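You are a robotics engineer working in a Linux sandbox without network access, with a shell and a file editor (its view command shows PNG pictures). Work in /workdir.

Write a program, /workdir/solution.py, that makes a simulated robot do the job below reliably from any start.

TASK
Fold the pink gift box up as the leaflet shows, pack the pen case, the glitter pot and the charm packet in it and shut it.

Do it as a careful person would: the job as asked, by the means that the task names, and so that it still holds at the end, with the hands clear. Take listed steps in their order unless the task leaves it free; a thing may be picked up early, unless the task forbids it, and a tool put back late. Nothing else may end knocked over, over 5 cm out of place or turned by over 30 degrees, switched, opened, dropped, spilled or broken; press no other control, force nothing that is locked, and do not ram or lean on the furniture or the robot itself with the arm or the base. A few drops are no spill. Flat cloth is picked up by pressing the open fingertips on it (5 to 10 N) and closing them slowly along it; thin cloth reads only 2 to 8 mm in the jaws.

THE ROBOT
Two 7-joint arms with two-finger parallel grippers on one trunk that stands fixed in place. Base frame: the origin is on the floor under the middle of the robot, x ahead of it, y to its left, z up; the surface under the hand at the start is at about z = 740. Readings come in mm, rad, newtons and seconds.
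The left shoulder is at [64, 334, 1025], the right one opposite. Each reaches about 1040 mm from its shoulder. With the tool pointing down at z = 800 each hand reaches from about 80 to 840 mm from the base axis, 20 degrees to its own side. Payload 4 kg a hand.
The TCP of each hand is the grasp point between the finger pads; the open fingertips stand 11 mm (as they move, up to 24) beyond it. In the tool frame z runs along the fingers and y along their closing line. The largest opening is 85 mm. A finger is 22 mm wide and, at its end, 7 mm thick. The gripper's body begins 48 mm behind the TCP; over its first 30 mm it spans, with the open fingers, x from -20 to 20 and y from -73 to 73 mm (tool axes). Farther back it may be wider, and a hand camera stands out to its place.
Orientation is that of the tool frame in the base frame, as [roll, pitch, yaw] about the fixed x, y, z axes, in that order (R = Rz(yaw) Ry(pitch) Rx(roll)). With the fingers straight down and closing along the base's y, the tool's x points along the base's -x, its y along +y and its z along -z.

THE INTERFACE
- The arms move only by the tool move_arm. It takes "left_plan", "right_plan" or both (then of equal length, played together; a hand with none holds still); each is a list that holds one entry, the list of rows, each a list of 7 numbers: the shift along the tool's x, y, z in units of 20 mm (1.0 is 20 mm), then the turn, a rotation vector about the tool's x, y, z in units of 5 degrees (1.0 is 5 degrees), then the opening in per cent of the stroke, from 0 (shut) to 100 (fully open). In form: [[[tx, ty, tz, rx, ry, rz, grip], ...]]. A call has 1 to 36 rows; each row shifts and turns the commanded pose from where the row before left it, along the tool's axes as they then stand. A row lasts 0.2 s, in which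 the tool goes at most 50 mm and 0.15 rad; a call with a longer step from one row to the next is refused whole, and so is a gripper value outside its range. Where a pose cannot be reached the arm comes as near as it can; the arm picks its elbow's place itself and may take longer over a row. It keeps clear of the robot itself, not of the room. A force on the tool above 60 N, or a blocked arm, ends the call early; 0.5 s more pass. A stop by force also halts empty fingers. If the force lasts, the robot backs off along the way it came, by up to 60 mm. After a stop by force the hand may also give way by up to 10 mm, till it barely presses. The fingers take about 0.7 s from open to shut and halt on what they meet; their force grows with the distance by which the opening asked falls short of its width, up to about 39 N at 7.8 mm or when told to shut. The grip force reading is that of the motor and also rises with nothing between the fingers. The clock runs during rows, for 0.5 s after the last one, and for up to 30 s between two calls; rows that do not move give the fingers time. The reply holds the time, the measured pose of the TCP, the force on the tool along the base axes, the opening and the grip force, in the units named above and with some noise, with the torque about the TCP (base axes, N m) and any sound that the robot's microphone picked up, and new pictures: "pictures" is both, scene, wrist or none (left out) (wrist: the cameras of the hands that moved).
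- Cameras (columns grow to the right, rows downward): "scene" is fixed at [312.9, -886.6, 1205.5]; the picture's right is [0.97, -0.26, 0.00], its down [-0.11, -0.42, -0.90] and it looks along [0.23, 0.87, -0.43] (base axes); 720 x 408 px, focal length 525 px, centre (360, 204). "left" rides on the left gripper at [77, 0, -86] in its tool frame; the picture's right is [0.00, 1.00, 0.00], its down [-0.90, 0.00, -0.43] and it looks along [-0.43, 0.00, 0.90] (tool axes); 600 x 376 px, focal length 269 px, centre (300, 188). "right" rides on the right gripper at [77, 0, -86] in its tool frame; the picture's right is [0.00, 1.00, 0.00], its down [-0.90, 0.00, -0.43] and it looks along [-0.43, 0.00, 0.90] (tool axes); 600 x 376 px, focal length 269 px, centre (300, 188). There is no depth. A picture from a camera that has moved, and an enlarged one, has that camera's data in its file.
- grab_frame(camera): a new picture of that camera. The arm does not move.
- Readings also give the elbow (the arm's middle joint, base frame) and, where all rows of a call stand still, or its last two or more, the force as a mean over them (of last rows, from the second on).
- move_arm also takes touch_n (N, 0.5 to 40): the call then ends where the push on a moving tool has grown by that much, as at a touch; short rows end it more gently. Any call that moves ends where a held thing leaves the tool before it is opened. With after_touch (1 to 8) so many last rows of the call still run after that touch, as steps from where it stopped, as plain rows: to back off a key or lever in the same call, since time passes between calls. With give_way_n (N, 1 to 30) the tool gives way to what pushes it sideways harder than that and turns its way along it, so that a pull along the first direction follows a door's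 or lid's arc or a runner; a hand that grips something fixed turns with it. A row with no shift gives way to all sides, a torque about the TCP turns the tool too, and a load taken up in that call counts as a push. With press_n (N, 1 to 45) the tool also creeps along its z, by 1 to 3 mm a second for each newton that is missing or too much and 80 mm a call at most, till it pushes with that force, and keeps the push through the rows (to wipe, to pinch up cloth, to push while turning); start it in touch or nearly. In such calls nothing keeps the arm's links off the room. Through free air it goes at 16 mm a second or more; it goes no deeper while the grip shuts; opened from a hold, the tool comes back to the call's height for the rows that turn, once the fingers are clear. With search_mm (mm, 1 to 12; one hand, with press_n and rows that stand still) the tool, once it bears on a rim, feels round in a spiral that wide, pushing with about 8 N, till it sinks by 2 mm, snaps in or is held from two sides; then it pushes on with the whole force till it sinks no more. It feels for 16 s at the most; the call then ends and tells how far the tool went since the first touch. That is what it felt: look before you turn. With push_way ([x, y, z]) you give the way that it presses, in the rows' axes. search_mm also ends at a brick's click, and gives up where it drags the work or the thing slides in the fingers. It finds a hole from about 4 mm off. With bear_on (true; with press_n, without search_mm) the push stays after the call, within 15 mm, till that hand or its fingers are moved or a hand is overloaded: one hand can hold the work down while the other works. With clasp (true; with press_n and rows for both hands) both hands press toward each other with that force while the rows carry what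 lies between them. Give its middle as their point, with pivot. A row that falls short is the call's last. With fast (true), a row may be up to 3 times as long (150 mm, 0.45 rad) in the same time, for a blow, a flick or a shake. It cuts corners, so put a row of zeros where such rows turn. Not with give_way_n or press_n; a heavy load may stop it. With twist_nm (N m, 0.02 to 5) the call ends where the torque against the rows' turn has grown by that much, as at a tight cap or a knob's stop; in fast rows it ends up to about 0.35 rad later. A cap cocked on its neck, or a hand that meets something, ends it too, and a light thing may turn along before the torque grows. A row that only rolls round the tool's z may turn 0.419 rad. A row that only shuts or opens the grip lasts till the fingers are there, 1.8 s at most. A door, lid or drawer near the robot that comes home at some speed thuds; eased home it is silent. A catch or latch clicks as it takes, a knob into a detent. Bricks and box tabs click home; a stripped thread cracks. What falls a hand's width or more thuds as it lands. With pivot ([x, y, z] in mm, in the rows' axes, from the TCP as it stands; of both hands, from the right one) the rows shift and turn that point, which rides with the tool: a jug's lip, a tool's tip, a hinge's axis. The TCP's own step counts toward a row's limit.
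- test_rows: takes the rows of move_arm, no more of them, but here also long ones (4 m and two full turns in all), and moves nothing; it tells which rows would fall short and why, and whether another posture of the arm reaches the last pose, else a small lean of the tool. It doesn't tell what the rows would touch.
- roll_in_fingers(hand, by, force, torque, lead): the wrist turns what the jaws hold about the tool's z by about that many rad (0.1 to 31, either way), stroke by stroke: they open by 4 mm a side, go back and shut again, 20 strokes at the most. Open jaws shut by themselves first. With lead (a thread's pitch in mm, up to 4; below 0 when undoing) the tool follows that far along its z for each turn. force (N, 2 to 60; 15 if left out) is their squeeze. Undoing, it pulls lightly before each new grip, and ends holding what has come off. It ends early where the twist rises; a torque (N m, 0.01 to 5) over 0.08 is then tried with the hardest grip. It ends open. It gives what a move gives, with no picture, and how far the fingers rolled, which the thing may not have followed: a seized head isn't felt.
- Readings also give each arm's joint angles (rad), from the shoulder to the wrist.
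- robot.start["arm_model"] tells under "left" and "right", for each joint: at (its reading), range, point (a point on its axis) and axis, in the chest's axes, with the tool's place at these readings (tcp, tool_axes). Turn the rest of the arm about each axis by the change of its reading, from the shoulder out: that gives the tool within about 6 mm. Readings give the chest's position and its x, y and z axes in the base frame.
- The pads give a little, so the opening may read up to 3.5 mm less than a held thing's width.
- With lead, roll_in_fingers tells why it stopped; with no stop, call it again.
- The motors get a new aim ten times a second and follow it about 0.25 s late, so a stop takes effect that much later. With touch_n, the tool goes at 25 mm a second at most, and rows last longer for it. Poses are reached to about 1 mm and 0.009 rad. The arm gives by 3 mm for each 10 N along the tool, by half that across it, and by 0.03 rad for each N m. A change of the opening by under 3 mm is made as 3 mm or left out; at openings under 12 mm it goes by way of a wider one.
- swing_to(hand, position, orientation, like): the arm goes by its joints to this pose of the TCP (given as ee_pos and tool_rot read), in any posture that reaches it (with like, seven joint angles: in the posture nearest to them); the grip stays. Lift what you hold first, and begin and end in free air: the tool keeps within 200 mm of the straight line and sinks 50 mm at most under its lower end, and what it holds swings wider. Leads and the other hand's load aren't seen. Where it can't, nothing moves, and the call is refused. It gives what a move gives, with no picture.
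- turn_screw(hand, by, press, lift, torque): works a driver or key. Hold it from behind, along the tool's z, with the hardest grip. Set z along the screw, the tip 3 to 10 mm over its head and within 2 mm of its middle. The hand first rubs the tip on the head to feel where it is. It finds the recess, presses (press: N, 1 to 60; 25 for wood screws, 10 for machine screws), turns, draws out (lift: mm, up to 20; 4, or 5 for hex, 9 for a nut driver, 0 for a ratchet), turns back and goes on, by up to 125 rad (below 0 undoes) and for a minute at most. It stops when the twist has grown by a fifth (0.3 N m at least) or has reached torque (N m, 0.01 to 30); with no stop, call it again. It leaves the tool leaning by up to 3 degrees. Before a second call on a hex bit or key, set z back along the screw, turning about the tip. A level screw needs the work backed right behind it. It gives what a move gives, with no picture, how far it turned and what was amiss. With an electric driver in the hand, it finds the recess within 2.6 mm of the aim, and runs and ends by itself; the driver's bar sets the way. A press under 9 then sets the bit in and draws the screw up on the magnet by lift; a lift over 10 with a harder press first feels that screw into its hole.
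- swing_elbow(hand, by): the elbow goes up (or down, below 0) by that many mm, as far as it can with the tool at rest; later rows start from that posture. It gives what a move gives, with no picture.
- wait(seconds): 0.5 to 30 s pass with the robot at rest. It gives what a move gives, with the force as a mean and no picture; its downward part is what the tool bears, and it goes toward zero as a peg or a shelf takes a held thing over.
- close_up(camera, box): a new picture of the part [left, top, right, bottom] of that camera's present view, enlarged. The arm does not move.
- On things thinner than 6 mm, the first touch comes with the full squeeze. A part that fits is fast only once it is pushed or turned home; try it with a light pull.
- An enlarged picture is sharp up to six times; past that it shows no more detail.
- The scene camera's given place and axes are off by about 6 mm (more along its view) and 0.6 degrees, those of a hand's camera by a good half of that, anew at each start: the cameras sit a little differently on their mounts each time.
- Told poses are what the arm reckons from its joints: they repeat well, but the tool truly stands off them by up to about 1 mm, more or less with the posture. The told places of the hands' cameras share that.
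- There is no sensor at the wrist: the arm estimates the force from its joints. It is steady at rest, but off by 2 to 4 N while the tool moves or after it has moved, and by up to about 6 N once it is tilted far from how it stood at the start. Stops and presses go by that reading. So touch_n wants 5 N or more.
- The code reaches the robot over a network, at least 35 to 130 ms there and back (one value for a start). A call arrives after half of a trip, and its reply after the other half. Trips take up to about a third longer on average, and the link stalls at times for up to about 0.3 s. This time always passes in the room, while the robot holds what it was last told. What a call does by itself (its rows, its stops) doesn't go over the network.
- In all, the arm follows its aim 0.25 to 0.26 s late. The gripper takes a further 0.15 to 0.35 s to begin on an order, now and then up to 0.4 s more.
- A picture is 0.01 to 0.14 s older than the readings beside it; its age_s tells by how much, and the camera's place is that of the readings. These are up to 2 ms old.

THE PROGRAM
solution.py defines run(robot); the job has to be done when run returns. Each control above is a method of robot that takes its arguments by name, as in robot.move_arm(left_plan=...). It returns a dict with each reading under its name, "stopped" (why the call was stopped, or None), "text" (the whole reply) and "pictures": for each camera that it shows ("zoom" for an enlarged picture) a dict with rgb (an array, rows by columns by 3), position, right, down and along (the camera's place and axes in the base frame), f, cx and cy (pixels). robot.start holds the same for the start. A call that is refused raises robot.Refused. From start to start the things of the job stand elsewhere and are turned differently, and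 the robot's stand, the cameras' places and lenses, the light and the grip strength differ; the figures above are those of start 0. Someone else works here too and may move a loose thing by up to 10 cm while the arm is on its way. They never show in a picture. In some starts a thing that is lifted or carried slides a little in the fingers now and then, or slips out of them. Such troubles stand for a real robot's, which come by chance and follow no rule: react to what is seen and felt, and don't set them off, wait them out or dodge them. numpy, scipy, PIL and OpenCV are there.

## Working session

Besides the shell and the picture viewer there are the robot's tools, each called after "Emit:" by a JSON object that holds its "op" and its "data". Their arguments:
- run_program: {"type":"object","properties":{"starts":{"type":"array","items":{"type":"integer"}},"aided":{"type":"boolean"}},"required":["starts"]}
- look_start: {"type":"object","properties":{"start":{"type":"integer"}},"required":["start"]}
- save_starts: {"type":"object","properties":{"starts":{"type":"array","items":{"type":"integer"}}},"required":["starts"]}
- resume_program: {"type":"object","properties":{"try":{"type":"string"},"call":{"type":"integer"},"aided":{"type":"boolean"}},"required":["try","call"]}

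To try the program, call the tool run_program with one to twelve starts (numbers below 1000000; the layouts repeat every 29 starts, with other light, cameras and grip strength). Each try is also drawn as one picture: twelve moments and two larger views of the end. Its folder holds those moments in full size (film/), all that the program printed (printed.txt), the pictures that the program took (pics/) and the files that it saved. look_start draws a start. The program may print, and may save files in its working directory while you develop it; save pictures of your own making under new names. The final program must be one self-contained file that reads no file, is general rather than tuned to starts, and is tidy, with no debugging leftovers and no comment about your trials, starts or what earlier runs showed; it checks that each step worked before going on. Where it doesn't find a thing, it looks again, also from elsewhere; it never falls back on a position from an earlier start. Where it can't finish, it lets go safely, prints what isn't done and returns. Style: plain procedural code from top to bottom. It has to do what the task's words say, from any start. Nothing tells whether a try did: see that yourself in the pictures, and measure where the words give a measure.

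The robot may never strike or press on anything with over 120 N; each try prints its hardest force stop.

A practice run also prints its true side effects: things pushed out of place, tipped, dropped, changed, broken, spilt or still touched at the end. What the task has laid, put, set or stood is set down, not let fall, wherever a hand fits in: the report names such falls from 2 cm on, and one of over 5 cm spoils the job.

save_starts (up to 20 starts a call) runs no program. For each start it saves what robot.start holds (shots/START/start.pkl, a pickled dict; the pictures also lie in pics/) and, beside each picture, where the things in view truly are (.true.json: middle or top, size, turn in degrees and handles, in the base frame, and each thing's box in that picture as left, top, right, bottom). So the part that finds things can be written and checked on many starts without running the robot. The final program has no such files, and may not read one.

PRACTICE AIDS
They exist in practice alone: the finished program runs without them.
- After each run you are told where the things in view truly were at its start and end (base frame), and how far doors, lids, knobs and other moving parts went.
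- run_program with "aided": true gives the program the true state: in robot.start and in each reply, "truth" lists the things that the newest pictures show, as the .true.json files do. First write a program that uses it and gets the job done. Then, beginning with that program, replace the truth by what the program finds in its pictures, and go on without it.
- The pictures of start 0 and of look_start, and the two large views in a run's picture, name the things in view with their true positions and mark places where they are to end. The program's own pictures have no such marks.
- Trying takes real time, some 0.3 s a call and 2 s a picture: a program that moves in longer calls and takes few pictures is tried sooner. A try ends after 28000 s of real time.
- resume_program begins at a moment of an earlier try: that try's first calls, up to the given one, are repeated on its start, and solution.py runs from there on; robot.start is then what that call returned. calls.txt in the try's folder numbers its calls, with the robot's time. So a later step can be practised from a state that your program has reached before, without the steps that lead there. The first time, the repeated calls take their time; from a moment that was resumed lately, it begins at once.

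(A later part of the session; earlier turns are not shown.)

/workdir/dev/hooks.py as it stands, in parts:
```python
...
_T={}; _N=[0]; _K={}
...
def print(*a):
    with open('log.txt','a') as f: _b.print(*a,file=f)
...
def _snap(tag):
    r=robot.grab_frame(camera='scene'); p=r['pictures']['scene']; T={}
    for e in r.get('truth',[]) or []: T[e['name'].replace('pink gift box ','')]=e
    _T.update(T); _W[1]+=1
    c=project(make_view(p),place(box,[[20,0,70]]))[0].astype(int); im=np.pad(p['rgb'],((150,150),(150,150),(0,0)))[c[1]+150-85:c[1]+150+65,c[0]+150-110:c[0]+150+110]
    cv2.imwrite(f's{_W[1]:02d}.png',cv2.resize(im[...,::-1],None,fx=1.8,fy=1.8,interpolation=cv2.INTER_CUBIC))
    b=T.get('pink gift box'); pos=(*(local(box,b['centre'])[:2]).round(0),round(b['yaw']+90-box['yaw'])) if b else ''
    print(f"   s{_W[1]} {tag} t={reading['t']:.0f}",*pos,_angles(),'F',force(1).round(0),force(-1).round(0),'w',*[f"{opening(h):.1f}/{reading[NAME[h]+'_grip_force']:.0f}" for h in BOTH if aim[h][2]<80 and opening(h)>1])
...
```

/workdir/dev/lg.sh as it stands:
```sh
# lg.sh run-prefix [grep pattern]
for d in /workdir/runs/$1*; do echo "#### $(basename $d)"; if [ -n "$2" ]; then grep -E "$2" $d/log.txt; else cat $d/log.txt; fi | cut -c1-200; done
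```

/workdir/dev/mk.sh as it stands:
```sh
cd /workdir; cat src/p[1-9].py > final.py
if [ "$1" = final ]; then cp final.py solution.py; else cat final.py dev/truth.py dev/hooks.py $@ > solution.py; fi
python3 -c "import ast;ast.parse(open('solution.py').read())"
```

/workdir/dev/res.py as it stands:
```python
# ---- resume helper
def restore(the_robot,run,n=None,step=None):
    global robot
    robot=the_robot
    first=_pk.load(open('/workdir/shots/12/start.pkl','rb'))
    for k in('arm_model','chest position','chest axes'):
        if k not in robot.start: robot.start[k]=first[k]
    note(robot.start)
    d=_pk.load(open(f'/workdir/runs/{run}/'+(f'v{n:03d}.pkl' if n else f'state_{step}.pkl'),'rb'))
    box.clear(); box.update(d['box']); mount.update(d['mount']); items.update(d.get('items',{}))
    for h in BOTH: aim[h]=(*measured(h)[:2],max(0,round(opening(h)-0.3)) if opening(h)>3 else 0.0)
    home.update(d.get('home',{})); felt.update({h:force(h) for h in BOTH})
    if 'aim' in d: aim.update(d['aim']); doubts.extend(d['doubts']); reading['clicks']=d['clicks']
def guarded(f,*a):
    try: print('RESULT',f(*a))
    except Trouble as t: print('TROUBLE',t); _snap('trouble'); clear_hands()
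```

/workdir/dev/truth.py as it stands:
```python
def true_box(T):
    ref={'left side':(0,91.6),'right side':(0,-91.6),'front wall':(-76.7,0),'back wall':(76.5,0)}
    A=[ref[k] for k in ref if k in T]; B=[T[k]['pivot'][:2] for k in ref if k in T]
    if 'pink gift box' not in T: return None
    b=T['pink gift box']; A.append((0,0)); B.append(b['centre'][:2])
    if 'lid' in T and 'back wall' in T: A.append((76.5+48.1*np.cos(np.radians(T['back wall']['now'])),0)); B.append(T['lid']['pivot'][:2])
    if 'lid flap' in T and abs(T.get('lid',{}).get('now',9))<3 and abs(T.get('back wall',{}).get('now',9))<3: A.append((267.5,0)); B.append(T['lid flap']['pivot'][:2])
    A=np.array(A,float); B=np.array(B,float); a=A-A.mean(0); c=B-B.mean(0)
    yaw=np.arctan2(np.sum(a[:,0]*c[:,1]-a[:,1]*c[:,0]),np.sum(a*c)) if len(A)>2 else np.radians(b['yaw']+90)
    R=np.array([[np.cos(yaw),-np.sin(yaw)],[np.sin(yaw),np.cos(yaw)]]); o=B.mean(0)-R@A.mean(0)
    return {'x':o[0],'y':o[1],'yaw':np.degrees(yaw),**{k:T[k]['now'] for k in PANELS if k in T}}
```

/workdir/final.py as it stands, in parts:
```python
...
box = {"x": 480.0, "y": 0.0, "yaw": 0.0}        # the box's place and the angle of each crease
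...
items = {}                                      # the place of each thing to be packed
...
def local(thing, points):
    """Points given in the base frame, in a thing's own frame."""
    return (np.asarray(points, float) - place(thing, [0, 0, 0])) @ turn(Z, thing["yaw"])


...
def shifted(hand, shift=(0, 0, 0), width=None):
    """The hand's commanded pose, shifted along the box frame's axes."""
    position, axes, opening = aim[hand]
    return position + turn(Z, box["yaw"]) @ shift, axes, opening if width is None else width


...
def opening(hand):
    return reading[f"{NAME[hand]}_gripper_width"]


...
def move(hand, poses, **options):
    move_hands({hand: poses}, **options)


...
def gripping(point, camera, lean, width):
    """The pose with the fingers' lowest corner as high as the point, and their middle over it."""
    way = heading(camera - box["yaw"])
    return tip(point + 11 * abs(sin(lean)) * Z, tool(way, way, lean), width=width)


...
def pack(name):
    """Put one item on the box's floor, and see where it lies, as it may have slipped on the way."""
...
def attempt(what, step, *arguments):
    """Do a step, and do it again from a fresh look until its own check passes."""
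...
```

Emit:
{"op": "run_program", "data": {"starts": [2,3,5,7,14,8,11,30,33,38], "aided": true}}

```text
start 2: the program ran to its end; ended at 1025 s after 434 calls; force stops 0; side effects: none; picture: runs/055_start2/film.png
truly, at the start (base frame, mm): pink gift box middle [547.0, -166.0, 741.0], turned -60.0 degrees; pen case middle [506.0, 144.0, 749.0], turned -78.0 degrees; pink gift box inside top [548.0, -165.0, 743.0], turned -60.0 degrees; glitter pot middle [423.0, -399.0, 750.0], turned -92.0 degrees; charm packet middle [538.0, -403.0, 749.0], turned -88.0 degrees; pink gift box right front ear middle [516.0, -318.0, 741.0], turned to -0.0 degrees (shut 90.0, open 0.0); pink gift box inner wall middle [412.0, -244.0, 741.0], turned to 0.0 degrees (shut 90.0, open 0.0); pink gift box wall top middle [436.0, -230.0, 741.0], turned to -0.0 degrees (shut 90.0, open 0.0); pink gift box left back ear middle [576.0, -16.0, 741.0], turned to 0.0 degrees (shut 90.0, open 0.0); pink gift box right side middle [605.0, -266.0, 741.0], turned to 0.0 degrees (shut 90.0, open 0.0); pink gift box front wall middle [460.0, -217.0, 741.0], turned to -0.0 degrees (shut 90.0, open 0.0); pink gift box left side middle [489.0, -66.0, 741.0], turned to 0.0 degrees (shut 90.0, open 0.0); pink gift box left lid wing middle [667.0, 25.0, 741.0], turned to 0.0 degrees (shut 90.0, open 0.0); pink gift box back wall middle [634.0, -116.0, 741.0], turned to -0.0 degrees (shut 90.0, open 0.0); pink gift box lid middle [717.0, -68.0, 741.0], turned to 0.0 degrees (shut 90.0, open 0.0); pink gift box left front ear middle [400.0, -118.0, 741.0], turned to -0.0 degrees (shut 90.0, open 0.0)
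truly, at the end (base frame, mm): pink gift box right lid wing middle [417.0, -253.0, 768.0], turned to 92.3 degrees (shut 90.0, open 0.0); pink gift box left lid wing middle [419.0, -80.0, 768.0], turned to 90.1 degrees (shut 90.0, open 0.0); pink gift box right side middle [412.0, -258.0, 766.0], turned to 91.4 degrees (shut 90.0, open 0.0); pink gift box left side middle [414.0, -76.0, 766.0], turned to 91.0 degrees (shut 90.0, open 0.0); pink gift box lid middle [420.0, -167.0, 786.0], turned to 94.9 degrees (shut 90.0, open 0.0); pink gift box wall top middle [340.0, -166.0, 789.0], turned to 92.1 degrees (shut 90.0, open 0.0); pink gift box inner wall middle [344.0, -166.0, 766.0], turned to 87.1 degrees (shut 90.0, open 0.0); pink gift box back wall middle [491.0, -168.0, 766.0], turned to 87.5 degrees (shut 90.0, open 0.0); pink gift box front wall middle [336.0, -166.0, 766.0], turned to 89.4 degrees (shut 90.0, open 0.0)
truly, parts that move: pink gift box right front ear turns from 90 (shut) to 0 (open) degrees: -0 at the start, -78.6 to 161.7 on the way, 89.6 at the end; pink gift box inner wall turns from 90 (shut) to 0 (open) degrees: 0 at the start, 0 to 109.1 on the way, 87.1 at the end; pink gift box wall top turns from 90 (shut) to 0 (open) degrees: -0 at the start, -0 to 98 on the way, 92.1 at the end; pink gift box left back ear turns from 90 (shut) to 0 (open) degrees: 0 at the start, -77.1 to 157.2 on the way, 89.5 at the end; pink gift box right side turns from 90 (shut) to 0 (open) degrees: 0 at the start, -0.2 to 160.8 on the way, 91.4 at the end; pink gift box front wall turns from 90 (shut) to 0 (open) degrees: -0 at the start, -0 to 91.1 on the way, 89.4 at the end; pink gift box left side turns from 90 (shut) to 0 (open) degrees: 0 at the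 start, -0.2 to 160.4 on the way, 91 at the end; pink gift box left lid wing turns from 90 (shut) to 0 (open) degrees: 0 at the start, 0 to 156.3 on the way, 90.1 at the end

start 3: the program ran to its end; ended at 1044 s after 451 calls; force stops 0; side effects: none; picture: runs/055_start3/film.png
truly, at the start (base frame, mm): pink gift box middle [399.0, -90.0, 741.0], turned -84.0 degrees; pen case middle [470.0, 241.0, 749.0], turned 104.0 degrees; pink gift box inside top [401.0, -90.0, 743.0], turned -84.0 degrees; glitter pot middle [359.0, -302.0, 750.0], turned -95.0 degrees; charm packet middle [428.0, -294.0, 749.0], turned -98.0 degrees; pink gift box left back ear middle [486.0, 36.0, 741.0], turned to 0.0 degrees (shut 90.0, open 0.0); pink gift box left side middle [387.0, 25.0, 741.0], turned to 0.0 degrees (shut 90.0, open 0.0); pink gift box left lid wing middle [586.0, 36.0, 741.0], turned to 0.0 degrees (shut 90.0, open 0.0); pink gift box left front ear middle [285.0, 14.0, 741.0], turned to -0.0 degrees (shut 90.0, open 0.0); pink gift box back wall middle [500.0, -79.0, 741.0], turned to -0.0 degrees (shut 90.0, open 0.0); folded purple t-shirt middle [730.0, -479.0, 771.0], turned -89.0 degrees; pink gift box lid middle [594.0, -69.0, 741.0], turned to 0.0 degrees (shut 90.0, open 0.0); folded purple t-shirt middle [740.0, -475.0, 750.0], turned -91.0 degrees; pink gift box right back ear middle [512.0, -194.0, 741.0], turned to 0.0 degrees (shut 90.0, open 0.0); pink gift box right side middle [412.0, -205.0, 741.0], turned to 0.0 degrees (shut 90.0, open 0.0); pink gift box front wall middle [299.0, -101.0, 741.0], turned to -0.0 degrees (shut 90.0, open 0.0)
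truly, at the end (base frame, mm): pink gift box middle [375.0, -70.0, 741.0], turned -90.0 degrees; pink gift box left lid wing middle [380.0, 17.0, 769.0], turned to 89.9 degrees (shut 90.0, open 0.0); pink gift box right lid wing middle [379.0, -156.0, 769.0], turned to 93.4 degrees (shut 90.0, open 0.0); pink gift box left side middle [376.0, 21.0, 766.0], turned to 90.4 degrees (shut 90.0, open 0.0); pink gift box right side middle [374.0, -161.0, 766.0], turned to 91.5 degrees (shut 90.0, open 0.0); pink gift box lid middle [382.0, -70.0, 787.0], turned to 94.1 degrees (shut 90.0, open 0.0); pink gift box wall top middle [302.0, -70.0, 789.0], turned to 91.9 degrees (shut 90.0, open 0.0); pink gift box lid flap middle [310.0, -70.0, 766.0], turned to 85.5 degrees (shut 90.0, open 0.0); pink gift box inner wall middle [305.0, -70.0, 766.0], turned to 87.3 degrees (shut 90.0, open 0.0); pink gift box back wall middle [453.0, -71.0, 766.0], turned to 87.5 degrees (shut 90.0, open 0.0); pink gift box front wall middle [298.0, -70.0, 766.0], turned to 89.4 degrees (shut 90.0, open 0.0)
truly, parts that move: pink gift box left back ear turns from 90 (shut) to 0 (open) degrees: 0 at the start, -78.6 to 157.5 on the way, 89.6 at the end; pink gift box left side turns from 90 (shut) to 0 (open) degrees: 0 at the start, -0.1 to 160.8 on the way, 90.4 at the end; pink gift box left lid wing turns from 90 (shut) to 0 (open) degrees: 0 at the start, 0 to 154.9 on the way, 89.9 at the end; pink gift box left front ear turns from 90 (shut) to 0 (open) degrees: -0 at the start, -78.6 to 157.4 on the way, 89.6 at the end; pink gift box back wall turns from 90 (shut) to 0 (open) degrees: -0 at the start, -0.6 to 90.6 on the way, 87.5 at the end; pink gift box lid turns from 90 (shut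) to 0 (open) degrees: 0 at the start, -6.8 to 94.1 on the way, 94.1 at the end; pink gift box right back ear turns from 90 (shut) to 0 (open) degrees: 0 at the start, -78.9 to 155.2 on the way, 89.5 at the end; pink gift box right side turns from 90 (shut) to 0 (open) degrees: 0 at the start, -0.1 to 161 on the way, 91.5 at the end

start 5: the program ran to its end; ended at 1032 s after 429 calls; force stops 0; side effects: none; picture: runs/055_start5/film.png
truly, at the start (base frame, mm): pink gift box middle [438.0, 44.0, 741.0], turned -78.0 degrees; pen case middle [439.0, 346.0, 749.0], turned -63.0 degrees; pink gift box inside top [440.0, 45.0, 743.0], turned -78.0 degrees; glitter pot middle [320.0, -188.0, 750.0], turned -91.0 degrees; charm packet middle [454.0, -182.0, 749.0], turned -114.0 degrees; pink gift box left back ear middle [512.0, 178.0, 741.0], turned to 0.0 degrees (shut 90.0, open 0.0); pink gift box left side middle [414.0, 157.0, 741.0], turned to 0.0 degrees (shut 90.0, open 0.0); pink gift box left lid wing middle [611.0, 189.0, 741.0], turned to 0.0 degrees (shut 90.0, open 0.0); pink gift box right side middle [463.0, -69.0, 741.0], turned to 0.0 degrees (shut 90.0, open 0.0); pink gift box left front ear middle [314.0, 136.0, 741.0], turned to -0.0 degrees (shut 90.0, open 0.0); pink gift box back wall middle [537.0, 65.0, 741.0], turned to -0.0 degrees (shut 90.0, open 0.0); pink gift box right back ear middle [561.0, -48.0, 741.0], turned to 0.0 degrees (shut 90.0, open 0.0); pink gift box right front ear middle [362.0, -90.0, 741.0], turned to -0.0 degrees (shut 90.0, open 0.0); pink gift box lid middle [630.0, 85.0, 741.0], turned to 0.0 degrees (shut 90.0, open 0.0); pink gift box right lid wing middle [655.0, -17.0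, 741.0], turned to 0.0 degrees (shut 90.0, open 0.0); pink gift box front wall middle [340.0, 23.0, 741.0], turned to -0.0 degrees (shut 90.0, open 0.0)
truly, at the end (base frame, mm): pink gift box left lid wing middle [417.0, 135.0, 769.0], turned to 92.7 degrees (shut 90.0, open 0.0); pink gift box right lid wing middle [418.0, -39.0, 768.0], turned to 90.2 degrees (shut 90.0, open 0.0); pink gift box left side middle [413.0, 139.0, 766.0], turned to 91.4 degrees (shut 90.0, open 0.0); pink gift box right side middle [414.0, -43.0, 766.0], turned to 90.8 degrees (shut 90.0, open 0.0); pink gift box lid middle [420.0, 48.0, 787.0], turned to 94.6 degrees (shut 90.0, open 0.0); pink gift box wall top middle [340.0, 48.0, 789.0], turned to 92.0 degrees (shut 90.0, open 0.0); pink gift box lid flap middle [348.0, 48.0, 765.0], turned to 85.1 degrees (shut 90.0, open 0.0); pink gift box inner wall middle [343.0, 48.0, 766.0], turned to 87.1 degrees (shut 90.0, open 0.0); pink gift box back wall middle [491.0, 49.0, 766.0], turned to 87.5 degrees (shut 90.0, open 0.0); pink gift box front wall middle [336.0, 48.0, 766.0], turned to 89.4 degrees (shut 90.0, open 0.0)
truly, parts that move: pink gift box left back ear turns from 90 (shut) to 0 (open) degrees: 0 at the start, -78.8 to 158 on the way, 89.5 at the end; pink gift box left side turns from 90 (shut) to 0 (open) degrees: 0 at the start, -0.1 to 160.9 on the way, 91.4 at the end; pink gift box left lid wing turns from 90 (shut) to 0 (open) degrees: 0 at the start, 0 to 156.1 on the way, 92.7 at the end; pink gift box right side turns from 90 (shut) to 0 (open) degrees: 0 at the start, -0.1 to 160.7 on the way, 90.8 at the end; pink gift box left front ear turns from 90 (shut) to 0 (open) degrees: -0 at the start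, -78.8 to 167.8 on the way, 89.6 at the end; pink gift box back wall turns from 90 (shut) to 0 (open) degrees: -0 at the start, -0.2 to 90.6 on the way, 87.5 at the end; pink gift box right back ear turns from 90 (shut) to 0 (open) degrees: 0 at the start, -78.3 to 159 on the way, 89.5 at the end; pink gift box right front ear turns from 90 (shut) to 0 (open) degrees: -0 at the start, -78.3 to 159.6 on the way, 89.6 at the end

start 7: the program ran to its end; ended at 1022 s after 429 calls; force stops 0; side effects: none; picture: runs/055_start7/film.png
truly, at the start (base frame, mm): pink gift box middle [502.0, -21.0, 741.0], turned -121.0 degrees; pen case middle [375.0, 339.0, 749.0], turned 111.0 degrees; pink gift box inside top [503.0, -22.0, 743.0], turned -121.0 degrees; glitter pot middle [402.0, -236.0, 750.0], turned -114.0 degrees; charm packet middle [480.0, -255.0, 749.0], turned -58.0 degrees; pink gift box right lid wing middle [620.0, -213.0, 741.0], turned to 0.0 degrees (shut 90.0, open 0.0); pink gift box right back ear middle [529.0, -172.0, 741.0], turned to 0.0 degrees (shut 90.0, open 0.0); pink gift box right side middle [443.0, -121.0, 741.0], turned to 0.0 degrees (shut 90.0, open 0.0); pink gift box left front ear middle [473.0, 130.0, 741.0], turned to -0.0 degrees (shut 90.0, open 0.0); pink gift box lid middle [671.0, -121.0, 741.0], turned to 0.0 degrees (shut 90.0, open 0.0); pink gift box back wall middle [589.0, -73.0, 741.0], turned to -0.0 degrees (shut 90.0, open 0.0); pink gift box inner wall middle [369.0, 58.0, 741.0], turned to 0.0 degrees (shut 90.0, open 0.0); pink gift box wall top middle [392.0, 44.0, 741.0], turned to -0.0 degrees (shut 90.0, open 0.0); pink gift box front wall middle [415.0, 30.0, 741.0],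 turned to -0.0 degrees (shut 90.0, open 0.0); pink gift box left side middle [561.0, 78.0, 741.0], turned to 0.0 degrees (shut 90.0, open 0.0); pink gift box lid flap middle [749.0, -168.0, 741.0], turned to 0.0 degrees (shut 90.0, open 0.0)
truly, at the end (base frame, mm): pink gift box middle [413.0, -17.0, 741.0], turned -91.0 degrees; pink gift box right lid wing middle [417.0, -103.0, 768.0], turned to 94.9 degrees (shut 90.0, open 0.0); pink gift box left lid wing middle [419.0, 69.0, 768.0], turned to 90.4 degrees (shut 90.0, open 0.0); pink gift box right side middle [412.0, -108.0, 766.0], turned to 91.4 degrees (shut 90.0, open 0.0); pink gift box left side middle [414.0, 74.0, 766.0], turned to 91.4 degrees (shut 90.0, open 0.0); pink gift box lid middle [420.0, -17.0, 786.0], turned to 94.9 degrees (shut 90.0, open 0.0); pink gift box wall top middle [339.0, -16.0, 789.0], turned to 91.5 degrees (shut 90.0, open 0.0); pink gift box inner wall middle [343.0, -17.0, 766.0], turned to 87.7 degrees (shut 90.0, open 0.0); pink gift box back wall middle [490.0, -18.0, 766.0], turned to 87.6 degrees (shut 90.0, open 0.0); pink gift box lid flap middle [348.0, -17.0, 764.0], turned to 84.7 degrees (shut 90.0, open 0.0); pink gift box front wall middle [336.0, -16.0, 766.0], turned to 89.4 degrees (shut 90.0, open 0.0)
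truly, parts that move: pink gift box right lid wing turns from 90 (shut) to 0 (open) degrees: 0 at the start, 0 to 159.2 on the way, 94.9 at the end; pink gift box right back ear turns from 90 (shut) to 0 (open) degrees: 0 at the start, -78.9 to 159.5 on the way, 89.5 at the end; pink gift box right side turns from 90 (shut) to 0 (open) degrees: 0 at the start, -0.2 to 161 on the way, 91.4 at the end; pink gift box left front ear turns from 90 (shut) to 0 (open) degrees: -0 at the start, -78.2 to 160.7 on the way, 89.6 at the end; pink gift box lid turns from 90 (shut) to 0 (open) degrees: 0 at the start, -8.2 to 94.9 on the way, 94.9 at the end; pink gift box back wall turns from 90 (shut) to 0 (open) degrees: -0 at the start, -0.3 to 90.6 on the way, 87.6 at the end; pink gift box inner wall turns from 90 (shut) to 0 (open) degrees: 0 at the start, 0 to 108.9 on the way, 87.7 at the end; pink gift box wall top turns from 90 (shut) to 0 (open) degrees: -0 at the start, -0 to 97.9 on the way, 91.5 at the end

start 14: the program ran to its end; ended at 1018 s after 427 calls; force stops 0; side effects: none; picture: runs/055_start14/film.png
truly, at the start (base frame, mm): pink gift box middle [401.0, 5.0, 741.0], turned -100.0 degrees; pen case middle [432.0, 288.0, 749.0], turned -160.0 degrees; pink gift box inside top [402.0, 5.0, 743.0], turned -100.0 degrees; glitter pot middle [368.0, -254.0, 750.0], turned -70.0 degrees; charm packet middle [469.0, -225.0, 749.0], turned -103.0 degrees; pink gift box right back ear middle [478.0, -127.0, 741.0], turned to 0.0 degrees (shut 90.0, open 0.0); pink gift box right lid wing middle [578.0, -134.0, 741.0], turned to 0.0 degrees (shut 90.0, open 0.0); pink gift box right side middle [380.0, -109.0, 741.0], turned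 to 0.0 degrees (shut 90.0, open 0.0); pink gift box left side middle [421.0, 119.0, 741.0], turned to 0.0 degrees (shut 90.0, open 0.0); pink gift box left back ear middle [520.0, 101.0, 741.0], turned to 0.0 degrees (shut 90.0, open 0.0); pink gift box back wall middle [500.0, -13.0, 741.0], turned to -0.0 degrees (shut 90.0, open 0.0); pink gift box lid middle [594.0, -30.0, 741.0], turned to 0.0 degrees (shut 90.0, open 0.0); pink gift box left front ear middle [321.0, 137.0, 741.0], turned to -0.0 degrees (shut 90.0, open 0.0); pink gift box right front ear middle [279.0, -90.0, 741.0], turned to -0.0 degrees (shut 90.0, open 0.0); pink gift box front wall middle [301.0, 23.0, 741.0], turned to -0.0 degrees (shut 90.0, open 0.0); pink gift box lid flap middle [683.0, -47.0, 741.0], turned to 0.0 degrees (shut 90.0, open 0.0)
truly, at the end (base frame, mm): pink gift box left lid wing middle [378.0, 91.0, 768.0], turned to 93.5 degrees (shut 90.0, open 0.0); pink gift box right lid wing middle [380.0, -82.0, 768.0], turned to 90.2 degrees (shut 90.0, open 0.0); pink gift box left side middle [373.0, 96.0, 766.0], turned to 91.4 degrees (shut 90.0, open 0.0); pink gift box right side middle [376.0, -86.0, 766.0], turned to 91.2 degrees (shut 90.0, open 0.0); pink gift box lid middle [382.0, 5.0, 787.0], turned to 94.7 degrees (shut 90.0, open 0.0); pink gift box wall top middle [301.0, 4.0, 789.0], turned to 92.2 degrees (shut 90.0, open 0.0); pink gift box inner wall middle [305.0, 4.0, 766.0], turned to 87.0 degrees (shut 90.0, open 0.0); pink gift box back wall middle [452.0, 6.0, 766.0], turned to 87.5 degrees (shut 90.0, open 0.0); pink gift box front wall middle [298.0, 4.0, 766.0], turned to 89.4 degrees (shut 90.0, open 0.0)
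truly, parts that move: pink gift box right back ear turns from 90 (shut) to 0 (open) degrees: 0 at the start, -78.7 to 157.6 on the way, 90.2 at the end; pink gift box right lid wing turns from 90 (shut) to 0 (open) degrees: 0 at the start, 0 to 157.1 on the way, 90.2 at the end; pink gift box right side turns from 90 (shut) to 0 (open) degrees: 0 at the start, -0.1 to 160.8 on the way, 91.2 at the end; pink gift box left side turns from 90 (shut) to 0 (open) degrees: 0 at the start, -0.1 to 160.9 on the way, 91.4 at the end; pink gift box left back ear turns from 90 (shut) to 0 (open) degrees: 0 at the start, -78.8 to 159.5 on the way, 89.9 at the end; pink gift box back wall turns from 90 (shut) to 0 (open) degrees: -0 at the start, -0.3 to 90.6 on the way, 87.5 at the end; pink gift box lid turns from 90 (shut) to 0 (open) degrees: 0 at the start, -6.2 to 94.7 on the way, 94.7 at the end; pink gift box left front ear turns from 90 (shut) to 0 (open) degrees: -0 at the start, -78.8 to 162.8 on the way, 89.6 at the end

start 8: the program ran to its end; ended at 1019 s after 438 calls; force stops 0; side effects: none; picture: runs/055_start8/film.png
truly, at the start (base frame, mm): pink gift box middle [469.0, -149.0, 741.0], turned -109.0 degrees; pen case middle [497.0, 142.0, 749.0], turned 52.0 degrees; pink gift box inside top [470.0, -149.0, 743.0], turned -109.0 degrees; glitter pot middle [380.0, -391.0, 750.0], turned -57.0 degrees; charm packet middle [473.0, -405.0, 749.0], turned -92.0 degrees; pink gift box left front ear middle [410.0, -6.0, 741.0], turned to -0.0 degrees (shut 90.0, open 0.0); pink gift box left side middle [507.0, -40.0, 741.0], turned to 0.0 degrees (shut 90.0, open 0.0); pink gift box front wall middle [374.0, -115.0, 741.0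], turned to -0.0 degrees (shut 90.0, open 0.0); pink gift box wall top middle [348.0, -106.0, 741.0], turned to -0.0 degrees (shut 90.0, open 0.0); pink gift box left back ear middle [602.0, -73.0, 741.0], turned to 0.0 degrees (shut 90.0, open 0.0); pink gift box inner wall middle [322.0, -98.0, 741.0], turned to 0.0 degrees (shut 90.0, open 0.0); pink gift box back wall middle [564.0, -182.0, 741.0], turned to -0.0 degrees (shut 90.0, open 0.0); folded purple t-shirt middle [780.0, -579.0, 771.0], turned -89.0 degrees; pink gift box left lid wing middle [692.0, -115.0, 741.0], turned to 0.0 degrees (shut 90.0, open 0.0); pink gift box right front ear middle [334.0, -224.0, 741.0], turned to -0.0 degrees (shut 90.0, open 0.0); pink gift box right back ear middle [525.0, -291.0, 741.0], turned to 0.0 degrees (shut 90.0, open 0.0)
truly, at the end (base frame, mm): pink gift box right lid wing middle [420.0, -235.0, 769.0], turned to 94.6 degrees (shut 90.0, open 0.0); pink gift box left lid wing middle [423.0, -62.0, 769.0], turned to 90.2 degrees (shut 90.0, open 0.0); pink gift box right side middle [415.0, -240.0, 766.0], turned to 91.3 degrees (shut 90.0, open 0.0); pink gift box left side middle [418.0, -58.0, 766.0], turned to 90.8 degrees (shut 90.0, open 0.0); pink gift box lid middle [424.0, -149.0, 787.0], turned to 94.1 degrees (shut 90.0, open 0.0); pink gift box wall top middle [343.0, -148.0, 789.0], turned to 91.5 degrees (shut 90.0, open 0.0); pink gift box lid flap middle [351.0, -148.0, 766.0], turned to 85.6 degrees (shut 90.0, open 0.0); pink gift box inner wall middle [347.0, -148.0, 766.0], turned to 87.7 degrees (shut 90.0, open 0.0); pink gift box back wall middle [494.0, -151.0, 766.0], turned to 87.5 degrees (shut 90.0, open 0.0); pink gift box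 front wall middle [340.0, -148.0, 766.0], turned to 89.4 degrees (shut 90.0, open 0.0)
truly, parts that move: pink gift box left front ear turns from 90 (shut) to 0 (open) degrees: -0 at the start, -77.2 to 159.4 on the way, 89.6 at the end; pink gift box left side turns from 90 (shut) to 0 (open) degrees: 0 at the start, -0.2 to 160.4 on the way, 90.8 at the end; pink gift box front wall turns from 90 (shut) to 0 (open) degrees: -0 at the start, -0 to 90.9 on the way, 89.4 at the end; pink gift box wall top turns from 90 (shut) to 0 (open) degrees: -0 at the start, -0 to 98 on the way, 91.5 at the end; pink gift box left back ear turns from 90 (shut) to 0 (open) degrees: 0 at the start, -77.1 to 160.4 on the way, 90.1 at the end; pink gift box inner wall turns from 90 (shut) to 0 (open) degrees: 0 at the start, 0 to 109.7 on the way, 87.7 at the end; pink gift box back wall turns from 90 (shut) to 0 (open) degrees: -0 at the start, -0.8 to 90.6 on the way, 87.5 at the end; pink gift box left lid wing turns from 90 (shut) to 0 (open) degrees: 0 at the start, 0 to 152.5 on the way, 90.2 at the end

start 11: the program ran to its end; ended at 1009 s after 426 calls; force stops 0; side effects: none; picture: runs/055_start11/film.png
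truly, at the start (base frame, mm): pink gift box middle [394.0, -50.0, 741.0], turned -101.0 degrees; pen case middle [343.0, 191.0, 749.0], turned -143.0 degrees; pink gift box inside top [396.0, -51.0, 743.0], turned -101.0 degrees; glitter pot middle [369.0, -388.0, 750.0], turned -101.0 degrees; charm packet middle [449.0, -416.0, 749.0], turned -107.0 degrees; pink gift box left side middle [416.0, 63.0, 741.0], turned to 0.0 degrees (shut 90.0, open 0.0); pink gift box front wall middle [295.0, -31.0, 741.0], turned to -0.0 degrees (shut 90.0, open 0.0); pink gift box left front ear middle [315.0, 83.0, 741.0], turned to -0.0 degrees (shut 90.0, open 0.0); pink gift box wall top middle [268.0, -26.0, 741.0], turned to -0.0 degrees (shut 90.0, open 0.0); folded purple t-shirt middle [730.0, -579.0, 771.0], turned -89.0 degrees; pink gift box inner wall middle [242.0, -21.0, 741.0], turned to 0.0 degrees (shut 90.0, open 0.0); pink gift box back wall middle [493.0, -69.0, 741.0], turned to -0.0 degrees (shut 90.0, open 0.0); pink gift box left back ear middle [514.0, 44.0, 741.0], turned to 0.0 degrees (shut 90.0, open 0.0); folded purple t-shirt middle [740.0, -575.0, 750.0], turned -91.0 degrees; pink gift box right side middle [372.0, -164.0, 741.0], turned to 0.0 degrees (shut 90.0, open 0.0); pink gift box right front ear middle [272.0, -144.0, 741.0], turned to -0.0 degrees (shut 90.0, open 0.0)
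truly, at the end (base frame, mm): pink gift box right lid wing middle [376.0, -161.0, 769.0], turned to 93.5 degrees (shut 90.0, open 0.0); pink gift box left lid wing middle [376.0, 12.0, 769.0], turned to 90.1 degrees (shut 90.0, open 0.0); pink gift box right side middle [371.0, -166.0, 766.0], turned to 91.5 degrees (shut 90.0, open 0.0); pink gift box left side middle [371.0, 16.0, 766.0], turned to 91.1 degrees (shut 90.0, open 0.0); pink gift box lid middle [378.0, -75.0, 787.0], turned to 94.4 degrees (shut 90.0, open 0.0); pink gift box wall top middle [298.0, -75.0, 789.0], turned to 92.3 degrees (shut 90.0, open 0.0); pink gift box lid flap middle [306.0, -75.0, 765.0], turned to 85.3 degrees (shut 90.0, open 0.0); pink gift box inner wall middle [302.0, -75.0, 766.0], turned to 86.9 degrees (shut 90.0, open 0.0); pink gift box back wall middle [449.0, -75.0, 766.0], turned to 87.5 degrees (shut 90.0, open 0.0); pink gift box front wall middle [294.0, -75.0, 766.0], turned to 89.4 degrees (shut 90.0, open 0.0)
truly, parts that move: pink gift box left side turns from 90 (shut) to 0 (open) degrees: 0 at the start, -0.1 to 160.7 on the way, 91.1 at the end; pink gift box front wall turns from 90 (shut) to 0 (open) degrees: -0 at the start, -0 to 91.3 on the way, 89.4 at the end; pink gift box left front ear turns from 90 (shut) to 0 (open) degrees: -0 at the start, -78.3 to 162 on the way, 89.6 at the end; pink gift box wall top turns from 90 (shut) to 0 (open) degrees: -0 at the start, -0 to 97.6 on the way, 92.3 at the end; pink gift box inner wall turns from 90 (shut) to 0 (open) degrees: 0 at the start, 0 to 110.1 on the way, 86.9 at the end; pink gift box back wall turns from 90 (shut) to 0 (open) degrees: -0 at the start, -0.6 to 90.6 on the way, 87.5 at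 the end; pink gift box left back ear turns from 90 (shut) to 0 (open) degrees: 0 at the start, -78.3 to 160.6 on the way, 89.8 at the end; pink gift box right side turns from 90 (shut) to 0 (open) degrees: 0 at the start, -0.1 to 161 on the way, 91.5 at the end

start 30: the program ran to its end; ended at 1064 s after 441 calls; force stops 0; side effects: none; picture: runs/055_start30/film.png
truly, at the start (base frame, mm): pink gift box middle [554.0, -119.0, 741.0], turned -126.0 degrees; pen case middle [566.0, 242.0, 749.0], turned 111.0 degrees; pink gift box inside top [556.0, -120.0, 743.0], turned -126.0 degrees; glitter pot middle [425.0, -336.0, 750.0], turned -88.0 degrees; charm packet middle [525.0, -341.0, 749.0], turned -82.0 degrees; pink gift box left front ear middle [539.0, 35.0, 741.0], turned to -0.0 degrees (shut 90.0, open 0.0); pink gift box left side middle [622.0, -25.0, 741.0], turned to 0.0 degrees (shut 90.0, open 0.0); pink gift box inner wall middle [429.0, -28.0, 741.0], turned to 0.0 degrees (shut 90.0, open 0.0); pink gift box wall top middle [450.0, -44.0, 741.0], turned to -0.0 degrees (shut 90.0, open 0.0); pink gift box front wall middle [473.0, -60.0, 741.0], turned to -0.0 degrees (shut 90.0, open 0.0); pink gift box right side middle [487.0, -213.0, 741.0], turned to 0.0 degrees (shut 90.0, open 0.0); pink gift box right back ear middle [568.0, -271.0, 741.0], turned to 0.0 degrees (shut 90.0, open 0.0); pink gift box right front ear middle [404.0, -153.0, 741.0], turned to -0.0 degrees (shut 90.0, open 0.0); pink gift box left back ear middle [703.0, -84.0, 741.0], turned to 0.0 degrees (shut 90.0, open 0.0); pink gift box right lid wing middle [655.0, -321.0, 741.0], turned to 0.0 degrees (shut 90.0, open 0.0); pink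 gift box back wall middle [636.0, -178.0, 741.0], turned to -0.0 degrees (shut 90.0, open 0.0)
truly, at the end (base frame, mm): pink gift box middle [414.0, -115.0, 741.0], turned -92.0 degrees; pink gift box left lid wing middle [421.0, -29.0, 769.0], turned to 90.6 degrees (shut 90.0, open 0.0); pink gift box right lid wing middle [415.0, -202.0, 769.0], turned to 92.0 degrees (shut 90.0, open 0.0); pink gift box left side middle [417.0, -24.0, 766.0], turned to 90.8 degrees (shut 90.0, open 0.0); pink gift box right side middle [411.0, -206.0, 766.0], turned to 91.4 degrees (shut 90.0, open 0.0); pink gift box lid middle [421.0, -115.0, 787.0], turned to 94.2 degrees (shut 90.0, open 0.0); pink gift box wall top middle [340.0, -113.0, 789.0], turned to 91.7 degrees (shut 90.0, open 0.0); pink gift box lid flap middle [349.0, -113.0, 766.0], turned to 85.5 degrees (shut 90.0, open 0.0); pink gift box inner wall middle [344.0, -113.0, 766.0], turned to 87.5 degrees (shut 90.0, open 0.0); pink gift box back wall middle [492.0, -118.0, 766.0], turned to 87.5 degrees (shut 90.0, open 0.0); pink gift box front wall middle [337.0, -112.0, 766.0], turned to 89.4 degrees (shut 90.0, open 0.0)
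truly, parts that move: pink gift box left front ear turns from 90 (shut) to 0 (open) degrees: -0 at the start, -77.2 to 159.1 on the way, 89.6 at the end; pink gift box left side turns from 90 (shut) to 0 (open) degrees: 0 at the start, -0.1 to 160.4 on the way, 90.8 at the end; pink gift box inner wall turns from 90 (shut) to 0 (open) degrees: 0 at the start, -0.1 to 109.4 on the way, 87.5 at the end; pink gift box wall top turns from 90 (shut) to 0 (open) degrees: -0 at the start, -0 to 97.9 on the way, 91.7 at the end; pink gift box front wall turns from 90 (shut) to 0 (open) degrees: -0 at the start, -0 to 90.9 on the way, 89.4 at the end; pink gift box right side turns from 90 (shut) to 0 (open) degrees: 0 at the start, -0.1 to 160.7 on the way, 91.4 at the end; pink gift box right back ear turns from 90 (shut) to 0 (open) degrees: 0 at the start, -78.3 to 159.5 on the way, 89.5 at the end; pink gift box right front ear turns from 90 (shut) to 0 (open) degrees: -0 at the start, -78.3 to 162.2 on the way, 89.6 at the end

start 33: the program ran to its end; ended at 1015 s after 436 calls; force stops 0; side effects: none; picture: runs/055_start33/film.png
truly, at the start (base frame, mm): pink gift box middle [472.0, 29.0, 741.0], turned -73.0 degrees; pen case middle [482.0, 355.0, 749.0], turned -17.0 degrees; pink gift box inside top [473.0, 29.0, 743.0], turned -73.0 degrees; glitter pot middle [391.0, -180.0, 750.0], turned -102.0 degrees; charm packet middle [504.0, -225.0, 749.0], turned -102.0 degrees; pink gift box left back ear middle [534.0, 168.0, 741.0], turned to 0.0 degrees (shut 90.0, open 0.0); pink gift box left side middle [438.0, 140.0, 741.0], turned to 0.0 degrees (shut 90.0, open 0.0); pink gift box left lid wing middle [632.0, 187.0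, 741.0], turned to 0.0 degrees (shut 90.0, open 0.0); pink gift box right front ear middle [407.0, -111.0, 741.0], turned to -0.0 degrees (shut 90.0, open 0.0); pink gift box right side middle [505.0, -82.0, 741.0], turned to 0.0 degrees (shut 90.0, open 0.0); pink gift box back wall middle [568.0, 58.0, 741.0], turned to -0.0 degrees (shut 90.0, open 0.0); pink gift box left front ear middle [340.0, 110.0, 741.0], turned to -0.0 degrees (shut 90.0, open 0.0); pink gift box lid middle [660.0, 85.0, 741.0], turned to 0.0 degrees (shut 90.0, open 0.0); pink gift box front wall middle [375.0, 0.0, 741.0], turned to -0.0 degrees (shut 90.0, open 0.0); pink gift box wall top middle [349.0, -8.0, 741.0], turned to -0.0 degrees (shut 90.0, open 0.0); pink gift box inner wall middle [323.0, -16.0, 741.0], turned to 0.0 degrees (shut 90.0, open 0.0)
truly, at the end (base frame, mm): pink gift box left lid wing middle [417.0, 124.0, 770.0], turned to 94.9 degrees (shut 90.0, open 0.0); pink gift box right lid wing middle [419.0, -49.0, 770.0], turned to 89.8 degrees (shut 90.0, open 0.0); pink gift box left side middle [413.0, 129.0, 766.0], turned to 91.0 degrees (shut 90.0, open 0.0); pink gift box right side middle [414.0, -53.0, 766.0], turned to 91.3 degrees (shut 90.0, open 0.0); pink gift box lid middle [421.0, 38.0, 788.0], turned to 93.7 degrees (shut 90.0, open 0.0); pink gift box wall top middle [340.0, 37.0, 789.0], turned to 92.0 degrees (shut 90.0, open 0.0); pink gift box lid flap middle [348.0, 37.0, 767.0], turned to 86.0 degrees (shut 90.0, open 0.0); pink gift box inner wall middle [344.0, 37.0, 766.0], turned to 87.2 degrees (shut 90.0, open 0.0); pink gift box back wall middle [491.0, 39.0, 766.0], turned to 87.4 degrees (shut 90.0, open 0.0); pink gift box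 front wall middle [337.0, 37.0, 766.0], turned to 89.4 degrees (shut 90.0, open 0.0)
truly, parts that move: pink gift box left back ear turns from 90 (shut) to 0 (open) degrees: 0 at the start, -78.9 to 157.5 on the way, 89.5 at the end; pink gift box left side turns from 90 (shut) to 0 (open) degrees: 0 at the start, -0.1 to 161 on the way, 91 at the end; pink gift box left lid wing turns from 90 (shut) to 0 (open) degrees: 0 at the start, 0 to 159.6 on the way, 94.9 at the end; pink gift box right front ear turns from 90 (shut) to 0 (open) degrees: -0 at the start, -78.4 to 159.6 on the way, 89.6 at the end; pink gift box right side turns from 90 (shut) to 0 (open) degrees: 0 at the start, -0.1 to 160.7 on the way, 91.3 at the end; pink gift box back wall turns from 90 (shut) to 0 (open) degrees: -0 at the start, -0.2 to 90.6 on the way, 87.4 at the end; pink gift box left front ear turns from 90 (shut) to 0 (open) degrees: -0 at the start, -78.9 to 158.6 on the way, 89.6 at the end; pink gift box lid turns from 90 (shut) to 0 (open) degrees: 0 at the start, -5.4 to 93.7 on the way, 93.7 at the end

start 38: the program ran to its end; ended at 1034 s after 428 calls; force stops 0; side effects: none; picture: runs/055_start38/film.png
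truly, at the start (base frame, mm): pink gift box middle [450.0, 100.0, 741.0], turned -54.0 degrees; pen case middle [421.0, 348.0, 749.0], turned -72.0 degrees; pink gift box inside top [452.0, 101.0, 743.0], turned -54.0 degrees; glitter pot middle [417.0, -193.0, 750.0], turned -94.0 degrees; charm packet middle [542.0, -189.0, 749.0], turned -79.0 degrees; pink gift box left back ear middle [465.0, 252.0, 741.0], turned to 0.0 degrees (shut 90.0, open 0.0); pink gift box left lid wing middle [551.0, 301.0, 741.0], turned to 0.0 degrees (shut 90.0, open 0.0); pink gift box left side middle [383.0, 194.0, 741.0], turned to 0.0 degrees (shut 90.0, open 0.0); pink gift box right front ear middle [434.0, -54.0, 741.0], turned to -0.0 degrees (shut 90.0, open 0.0); pink gift box back wall middle [532.0, 158.0, 741.0], turned to -0.0 degrees (shut 90.0, open 0.0); pink gift box lid middle [610.0, 214.0, 741.0], turned to 0.0 degrees (shut 90.0, open 0.0); pink gift box right side middle [518.0, 6.0, 741.0], turned to 0.0 degrees (shut 90.0, open 0.0); pink gift box wall top middle [346.0, 25.0, 741.0], turned to -0.0 degrees (shut 90.0, open 0.0); pink gift box front wall middle [368.0, 41.0, 741.0], turned to -0.0 degrees (shut 90.0, open 0.0); pink gift box inner wall middle [324.0, 10.0, 741.0], turned to -0.0 degrees (shut 90.0, open 0.0); pink gift box lid flap middle [684.0, 267.0, 741.0], turned to 0.0 degrees (shut 90.0, open 0.0)
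truly, at the end (base frame, mm): pink gift box left lid wing middle [407.0, 187.0, 768.0], turned to 93.8 degrees (shut 90.0, open 0.0); pink gift box right lid wing middle [408.0, 14.0, 768.0], turned to 90.4 degrees (shut 90.0, open 0.0); pink gift box left side middle [403.0, 192.0, 766.0], turned to 91.4 degrees (shut 90.0, open 0.0); pink gift box right side middle [404.0, 10.0, 766.0], turned to 91.4 degrees (shut 90.0, open 0.0); pink gift box lid middle [410.0, 101.0, 787.0], turned to 94.6 degrees (shut 90.0, open 0.0); pink gift box wall top middle [330.0, 100.0, 789.0], turned to 91.5 degrees (shut 90.0, open 0.0); pink gift box inner wall middle [333.0, 100.0, 766.0], turned to 87.7 degrees (shut 90.0, open 0.0); pink gift box lid flap middle [338.0, 100.0, 764.0], turned to 85.0 degrees (shut 90.0, open 0.0); pink gift box back wall middle [481.0, 101.0, 766.0], turned to 87.6 degrees (shut 90.0, open 0.0); pink gift box front wall middle [326.0, 100.0, 766.0], turned to 89.4 degrees (shut 90.0, open 0.0)
truly, parts that move: pink gift box left back ear turns from 90 (shut) to 0 (open) degrees: 0 at the start, -78.6 to 160.7 on the way, 90.4 at the end; pink gift box left lid wing turns from 90 (shut) to 0 (open) degrees: 0 at the start, 0 to 157.5 on the way, 93.8 at the end; pink gift box left side turns from 90 (shut) to 0 (open) degrees: 0 at the start, -0.2 to 160.8 on the way, 91.4 at the end; pink gift box right front ear turns from 90 (shut) to 0 (open) degrees: -0 at the start, -78.2 to 162.2 on the way, 89.6 at the end; pink gift box back wall turns from 90 (shut) to 0 (open) degrees: -0 at the start, -0.2 to 90.6 on the way, 87.6 at the end; pink gift box lid turns from 90 (shut) to 0 (open) degrees: 0 at the start, -5.8 to 94.6 on the way,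 94.6 at the end; pink gift box right side turns from 90 (shut) to 0 (open) degrees: 0 at the start, -0.2 to 160.7 on the way, 91.4 at the end; pink gift box wall top turns from 90 (shut) to 0 (open) degrees: -0 at the start, -1.1 to 96.9 on the way, 91.5 at the end
```

```bash
cd /workdir; bash dev/lg.sh 055 '^[a-zN]|BAD|NONE|held thing|trouble|(pen case|glitter pot|charm packet) \(.*z=75[2-9]' 
```

```text
#### 055_start11
  v35 pen case (416,-75,-90) err -0.2 1.2 0.3 z=752 tilt=0
  v39 glitter pot (348,-36,0) err -0.7 0.9 10.2 z=753 tilt=0
  v43 charm packet (349,-107,0) err -0.9 1.2 0.5 z=752 tilt=0
#### 055_start14
  v35 pen case (419,6,-89) err -0.0 -0.2 -0.1 z=752 tilt=0
  v39 glitter pot (350,43,1) err -1.5 0.5 -20.8 z=753 tilt=0
  v43 charm packet (353,-29,2) err -1.5 0.5 -0.4 z=752 tilt=0
#### 055_start2
  v35 pen case (460,-168,-91) err 0.3 0.3 0.4 z=752 tilt=0
  v39 glitter pot (392,-128,-1) err -0.6 0.7 1.2 z=753 tilt=0
  v45 charm packet (393,-199,-1) err -0.2 1.2 0.1 z=752 tilt=0
#### 055_start3
turn the left ears in: the box has been moved
   s1 trouble t=301 -2.0 -0.0 0 {'LBE': -44.4, 'LS': 82.9, 'LFE': 92.5, 'RBE': 90.7, 'RS': 87.9, 'RFE': 99.9} F [-2.  1. -3.] [12. -8. 33.] w
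  v37 pen case (420,-69,-91) err 0.7 1.7 0.3 z=752 tilt=0
  v41 glitter pot (354,-32,-0) err -1.8 0.5 5.7 z=753 tilt=0
  v42 charm packet NONE
  v47 charm packet (355,-103,-1) err -2.4 0.1 0.2 z=752 tilt=0
#### 055_start30
  v35 pen case (458,-117,-92) err 0.1 1.3 0.1 z=752 tilt=0
  v39 glitter pot (394,-78,-2) err -1.5 0.2 -2.7 z=753 tilt=0
  v43 charm packet (392,-149,-1) err -0.6 0.3 -0.5 z=752 tilt=0
#### 055_start33
  v32 pen case NONE
  v37 pen case (458,38,-90) err -0.2 1.6 0.0 z=752 tilt=0
  v41 glitter pot (390,76,1) err -0.9 -0.0 11.6 z=753 tilt=0
  v45 charm packet (392,4,1) err -1.2 0.3 -0.2 z=752 tilt=0
   TEXT stopped in row 3 (left hand): the held thing left the tool; the commanded pose is now the measured one
#### 055_start38
  v35 pen case (446,102,-89) err -1.5 0.9 0.1 z=752 tilt=0
  v39 glitter pot (379,140,1) err -2.0 1.2 3.2 z=753 tilt=0
  v43 charm packet (381,68,2) err -1.3 1.4 -0.3 z=752 tilt=0
#### 055_start5
   TEXT stopped in row 3 (right hand): the held thing left the tool; the commanded pose is now the measured one
  v35 pen case (458,48,-90) err -0.5 0.8 0.2 z=752 tilt=0
  v39 glitter pot (389,86,0) err -1.8 0.3 1.0 z=753 tilt=0
  v43 charm packet (391,14,-0) err -1.1 0.0 -0.1 z=752 tilt=0
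#### 055_start7
  v35 pen case (457,-15,-90) err -1.0 2.0 0.8 z=752 tilt=0
  v39 glitter pot (390,21,-0) err -0.9 -0.3 26.6 z=753 tilt=0
  v43 charm packet (391,-50,-0) err -1.5 -0.2 -0.0 z=752 tilt=0
#### 055_start8
  v35 pen case (460,-148,-91) err -1.2 0.4 0.4 z=752 tilt=0
  v39 glitter pot (393,-110,-1) err -2.1 0.7 -32.8 z=753 tilt=0
  v43 charm packet (393,-181,-1) err -1.5 0.8 0.5 z=752 tilt=0
```

View /workdir/runs/055_start11/film.png

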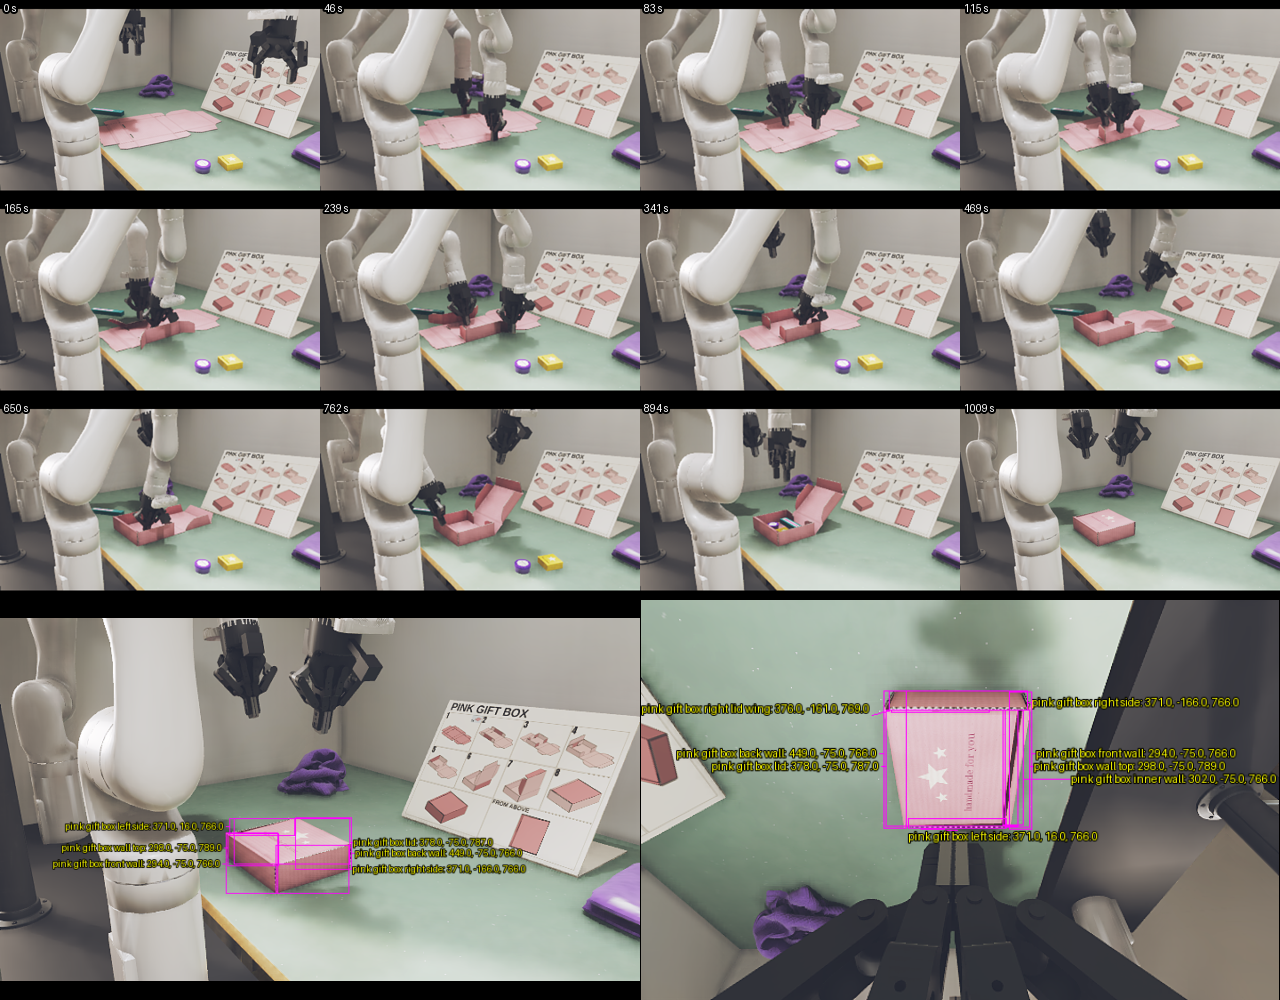

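```bash
cd /workdir
grep -n "== pack the pen\|== pack the gl" runs/055_start11/log.txt; T=$(grep "== pack the pen" runs/055_start11/log.txt | sed 's/.*t=\([0-9.]*\).*/\1/'); grep " $T s" runs/055_start11/calls.txt
cat > dev/x3.py <<'EOF'
# injected drops: DROPS = [(name,u,v),...]
_ci=carry_in
def dropped(name,u,v):
    global carry_in
    def once(name,hand,lean):
        global carry_in
        carry_in=_ci
        camera=-hand*90*(name=='pen case'); w=opening(hand)
        move(hand,[shifted(hand,68*Z)],step=25)
        p=(*gripping(np.array([u,v,73.]),box['yaw']+camera,lean,w)[:2],10)
        move(hand,[p],step=25,still=1)
        move(hand,[shifted(hand,width=w+12)],still=3); move(hand,[shifted(hand,width=10)],still=3)
        items[name]={'x':p[0][0],'y':p[0][1],'yaw':box['yaw']+camera}
        _snap('dropped'); t=_T.get(name); print('   DROPPED',name,u,v,'->',t and (local(box,t['centre']).round(0),t['yaw'],t['tilt']))
    carry_in=once
    attempt(f'pack the {name}',pack,name)
def run(r):
    restore(r,'055_start11',step='pack_the_pen_case')
    for d in DROPS:
        try: dropped(*d)
        except Trouble as t: print('FAILED',t); break
    _snap('end')
EOF
echo "DROPS=[('pen case',20,185),('pen case',35,11),('glitter pot',-20,-55),('charm packet',5,-125),('charm packet',-36,62)]" > dev/d.py
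bash dev/mk.sh dev/res.py dev/x3.py dev/d.py
```

```text
57:== pack the pen case t=775.2 ['pen case']
63:== pack the glitter pot t=813.5 ['glitter pot']
322 775.2 s swing_to
```

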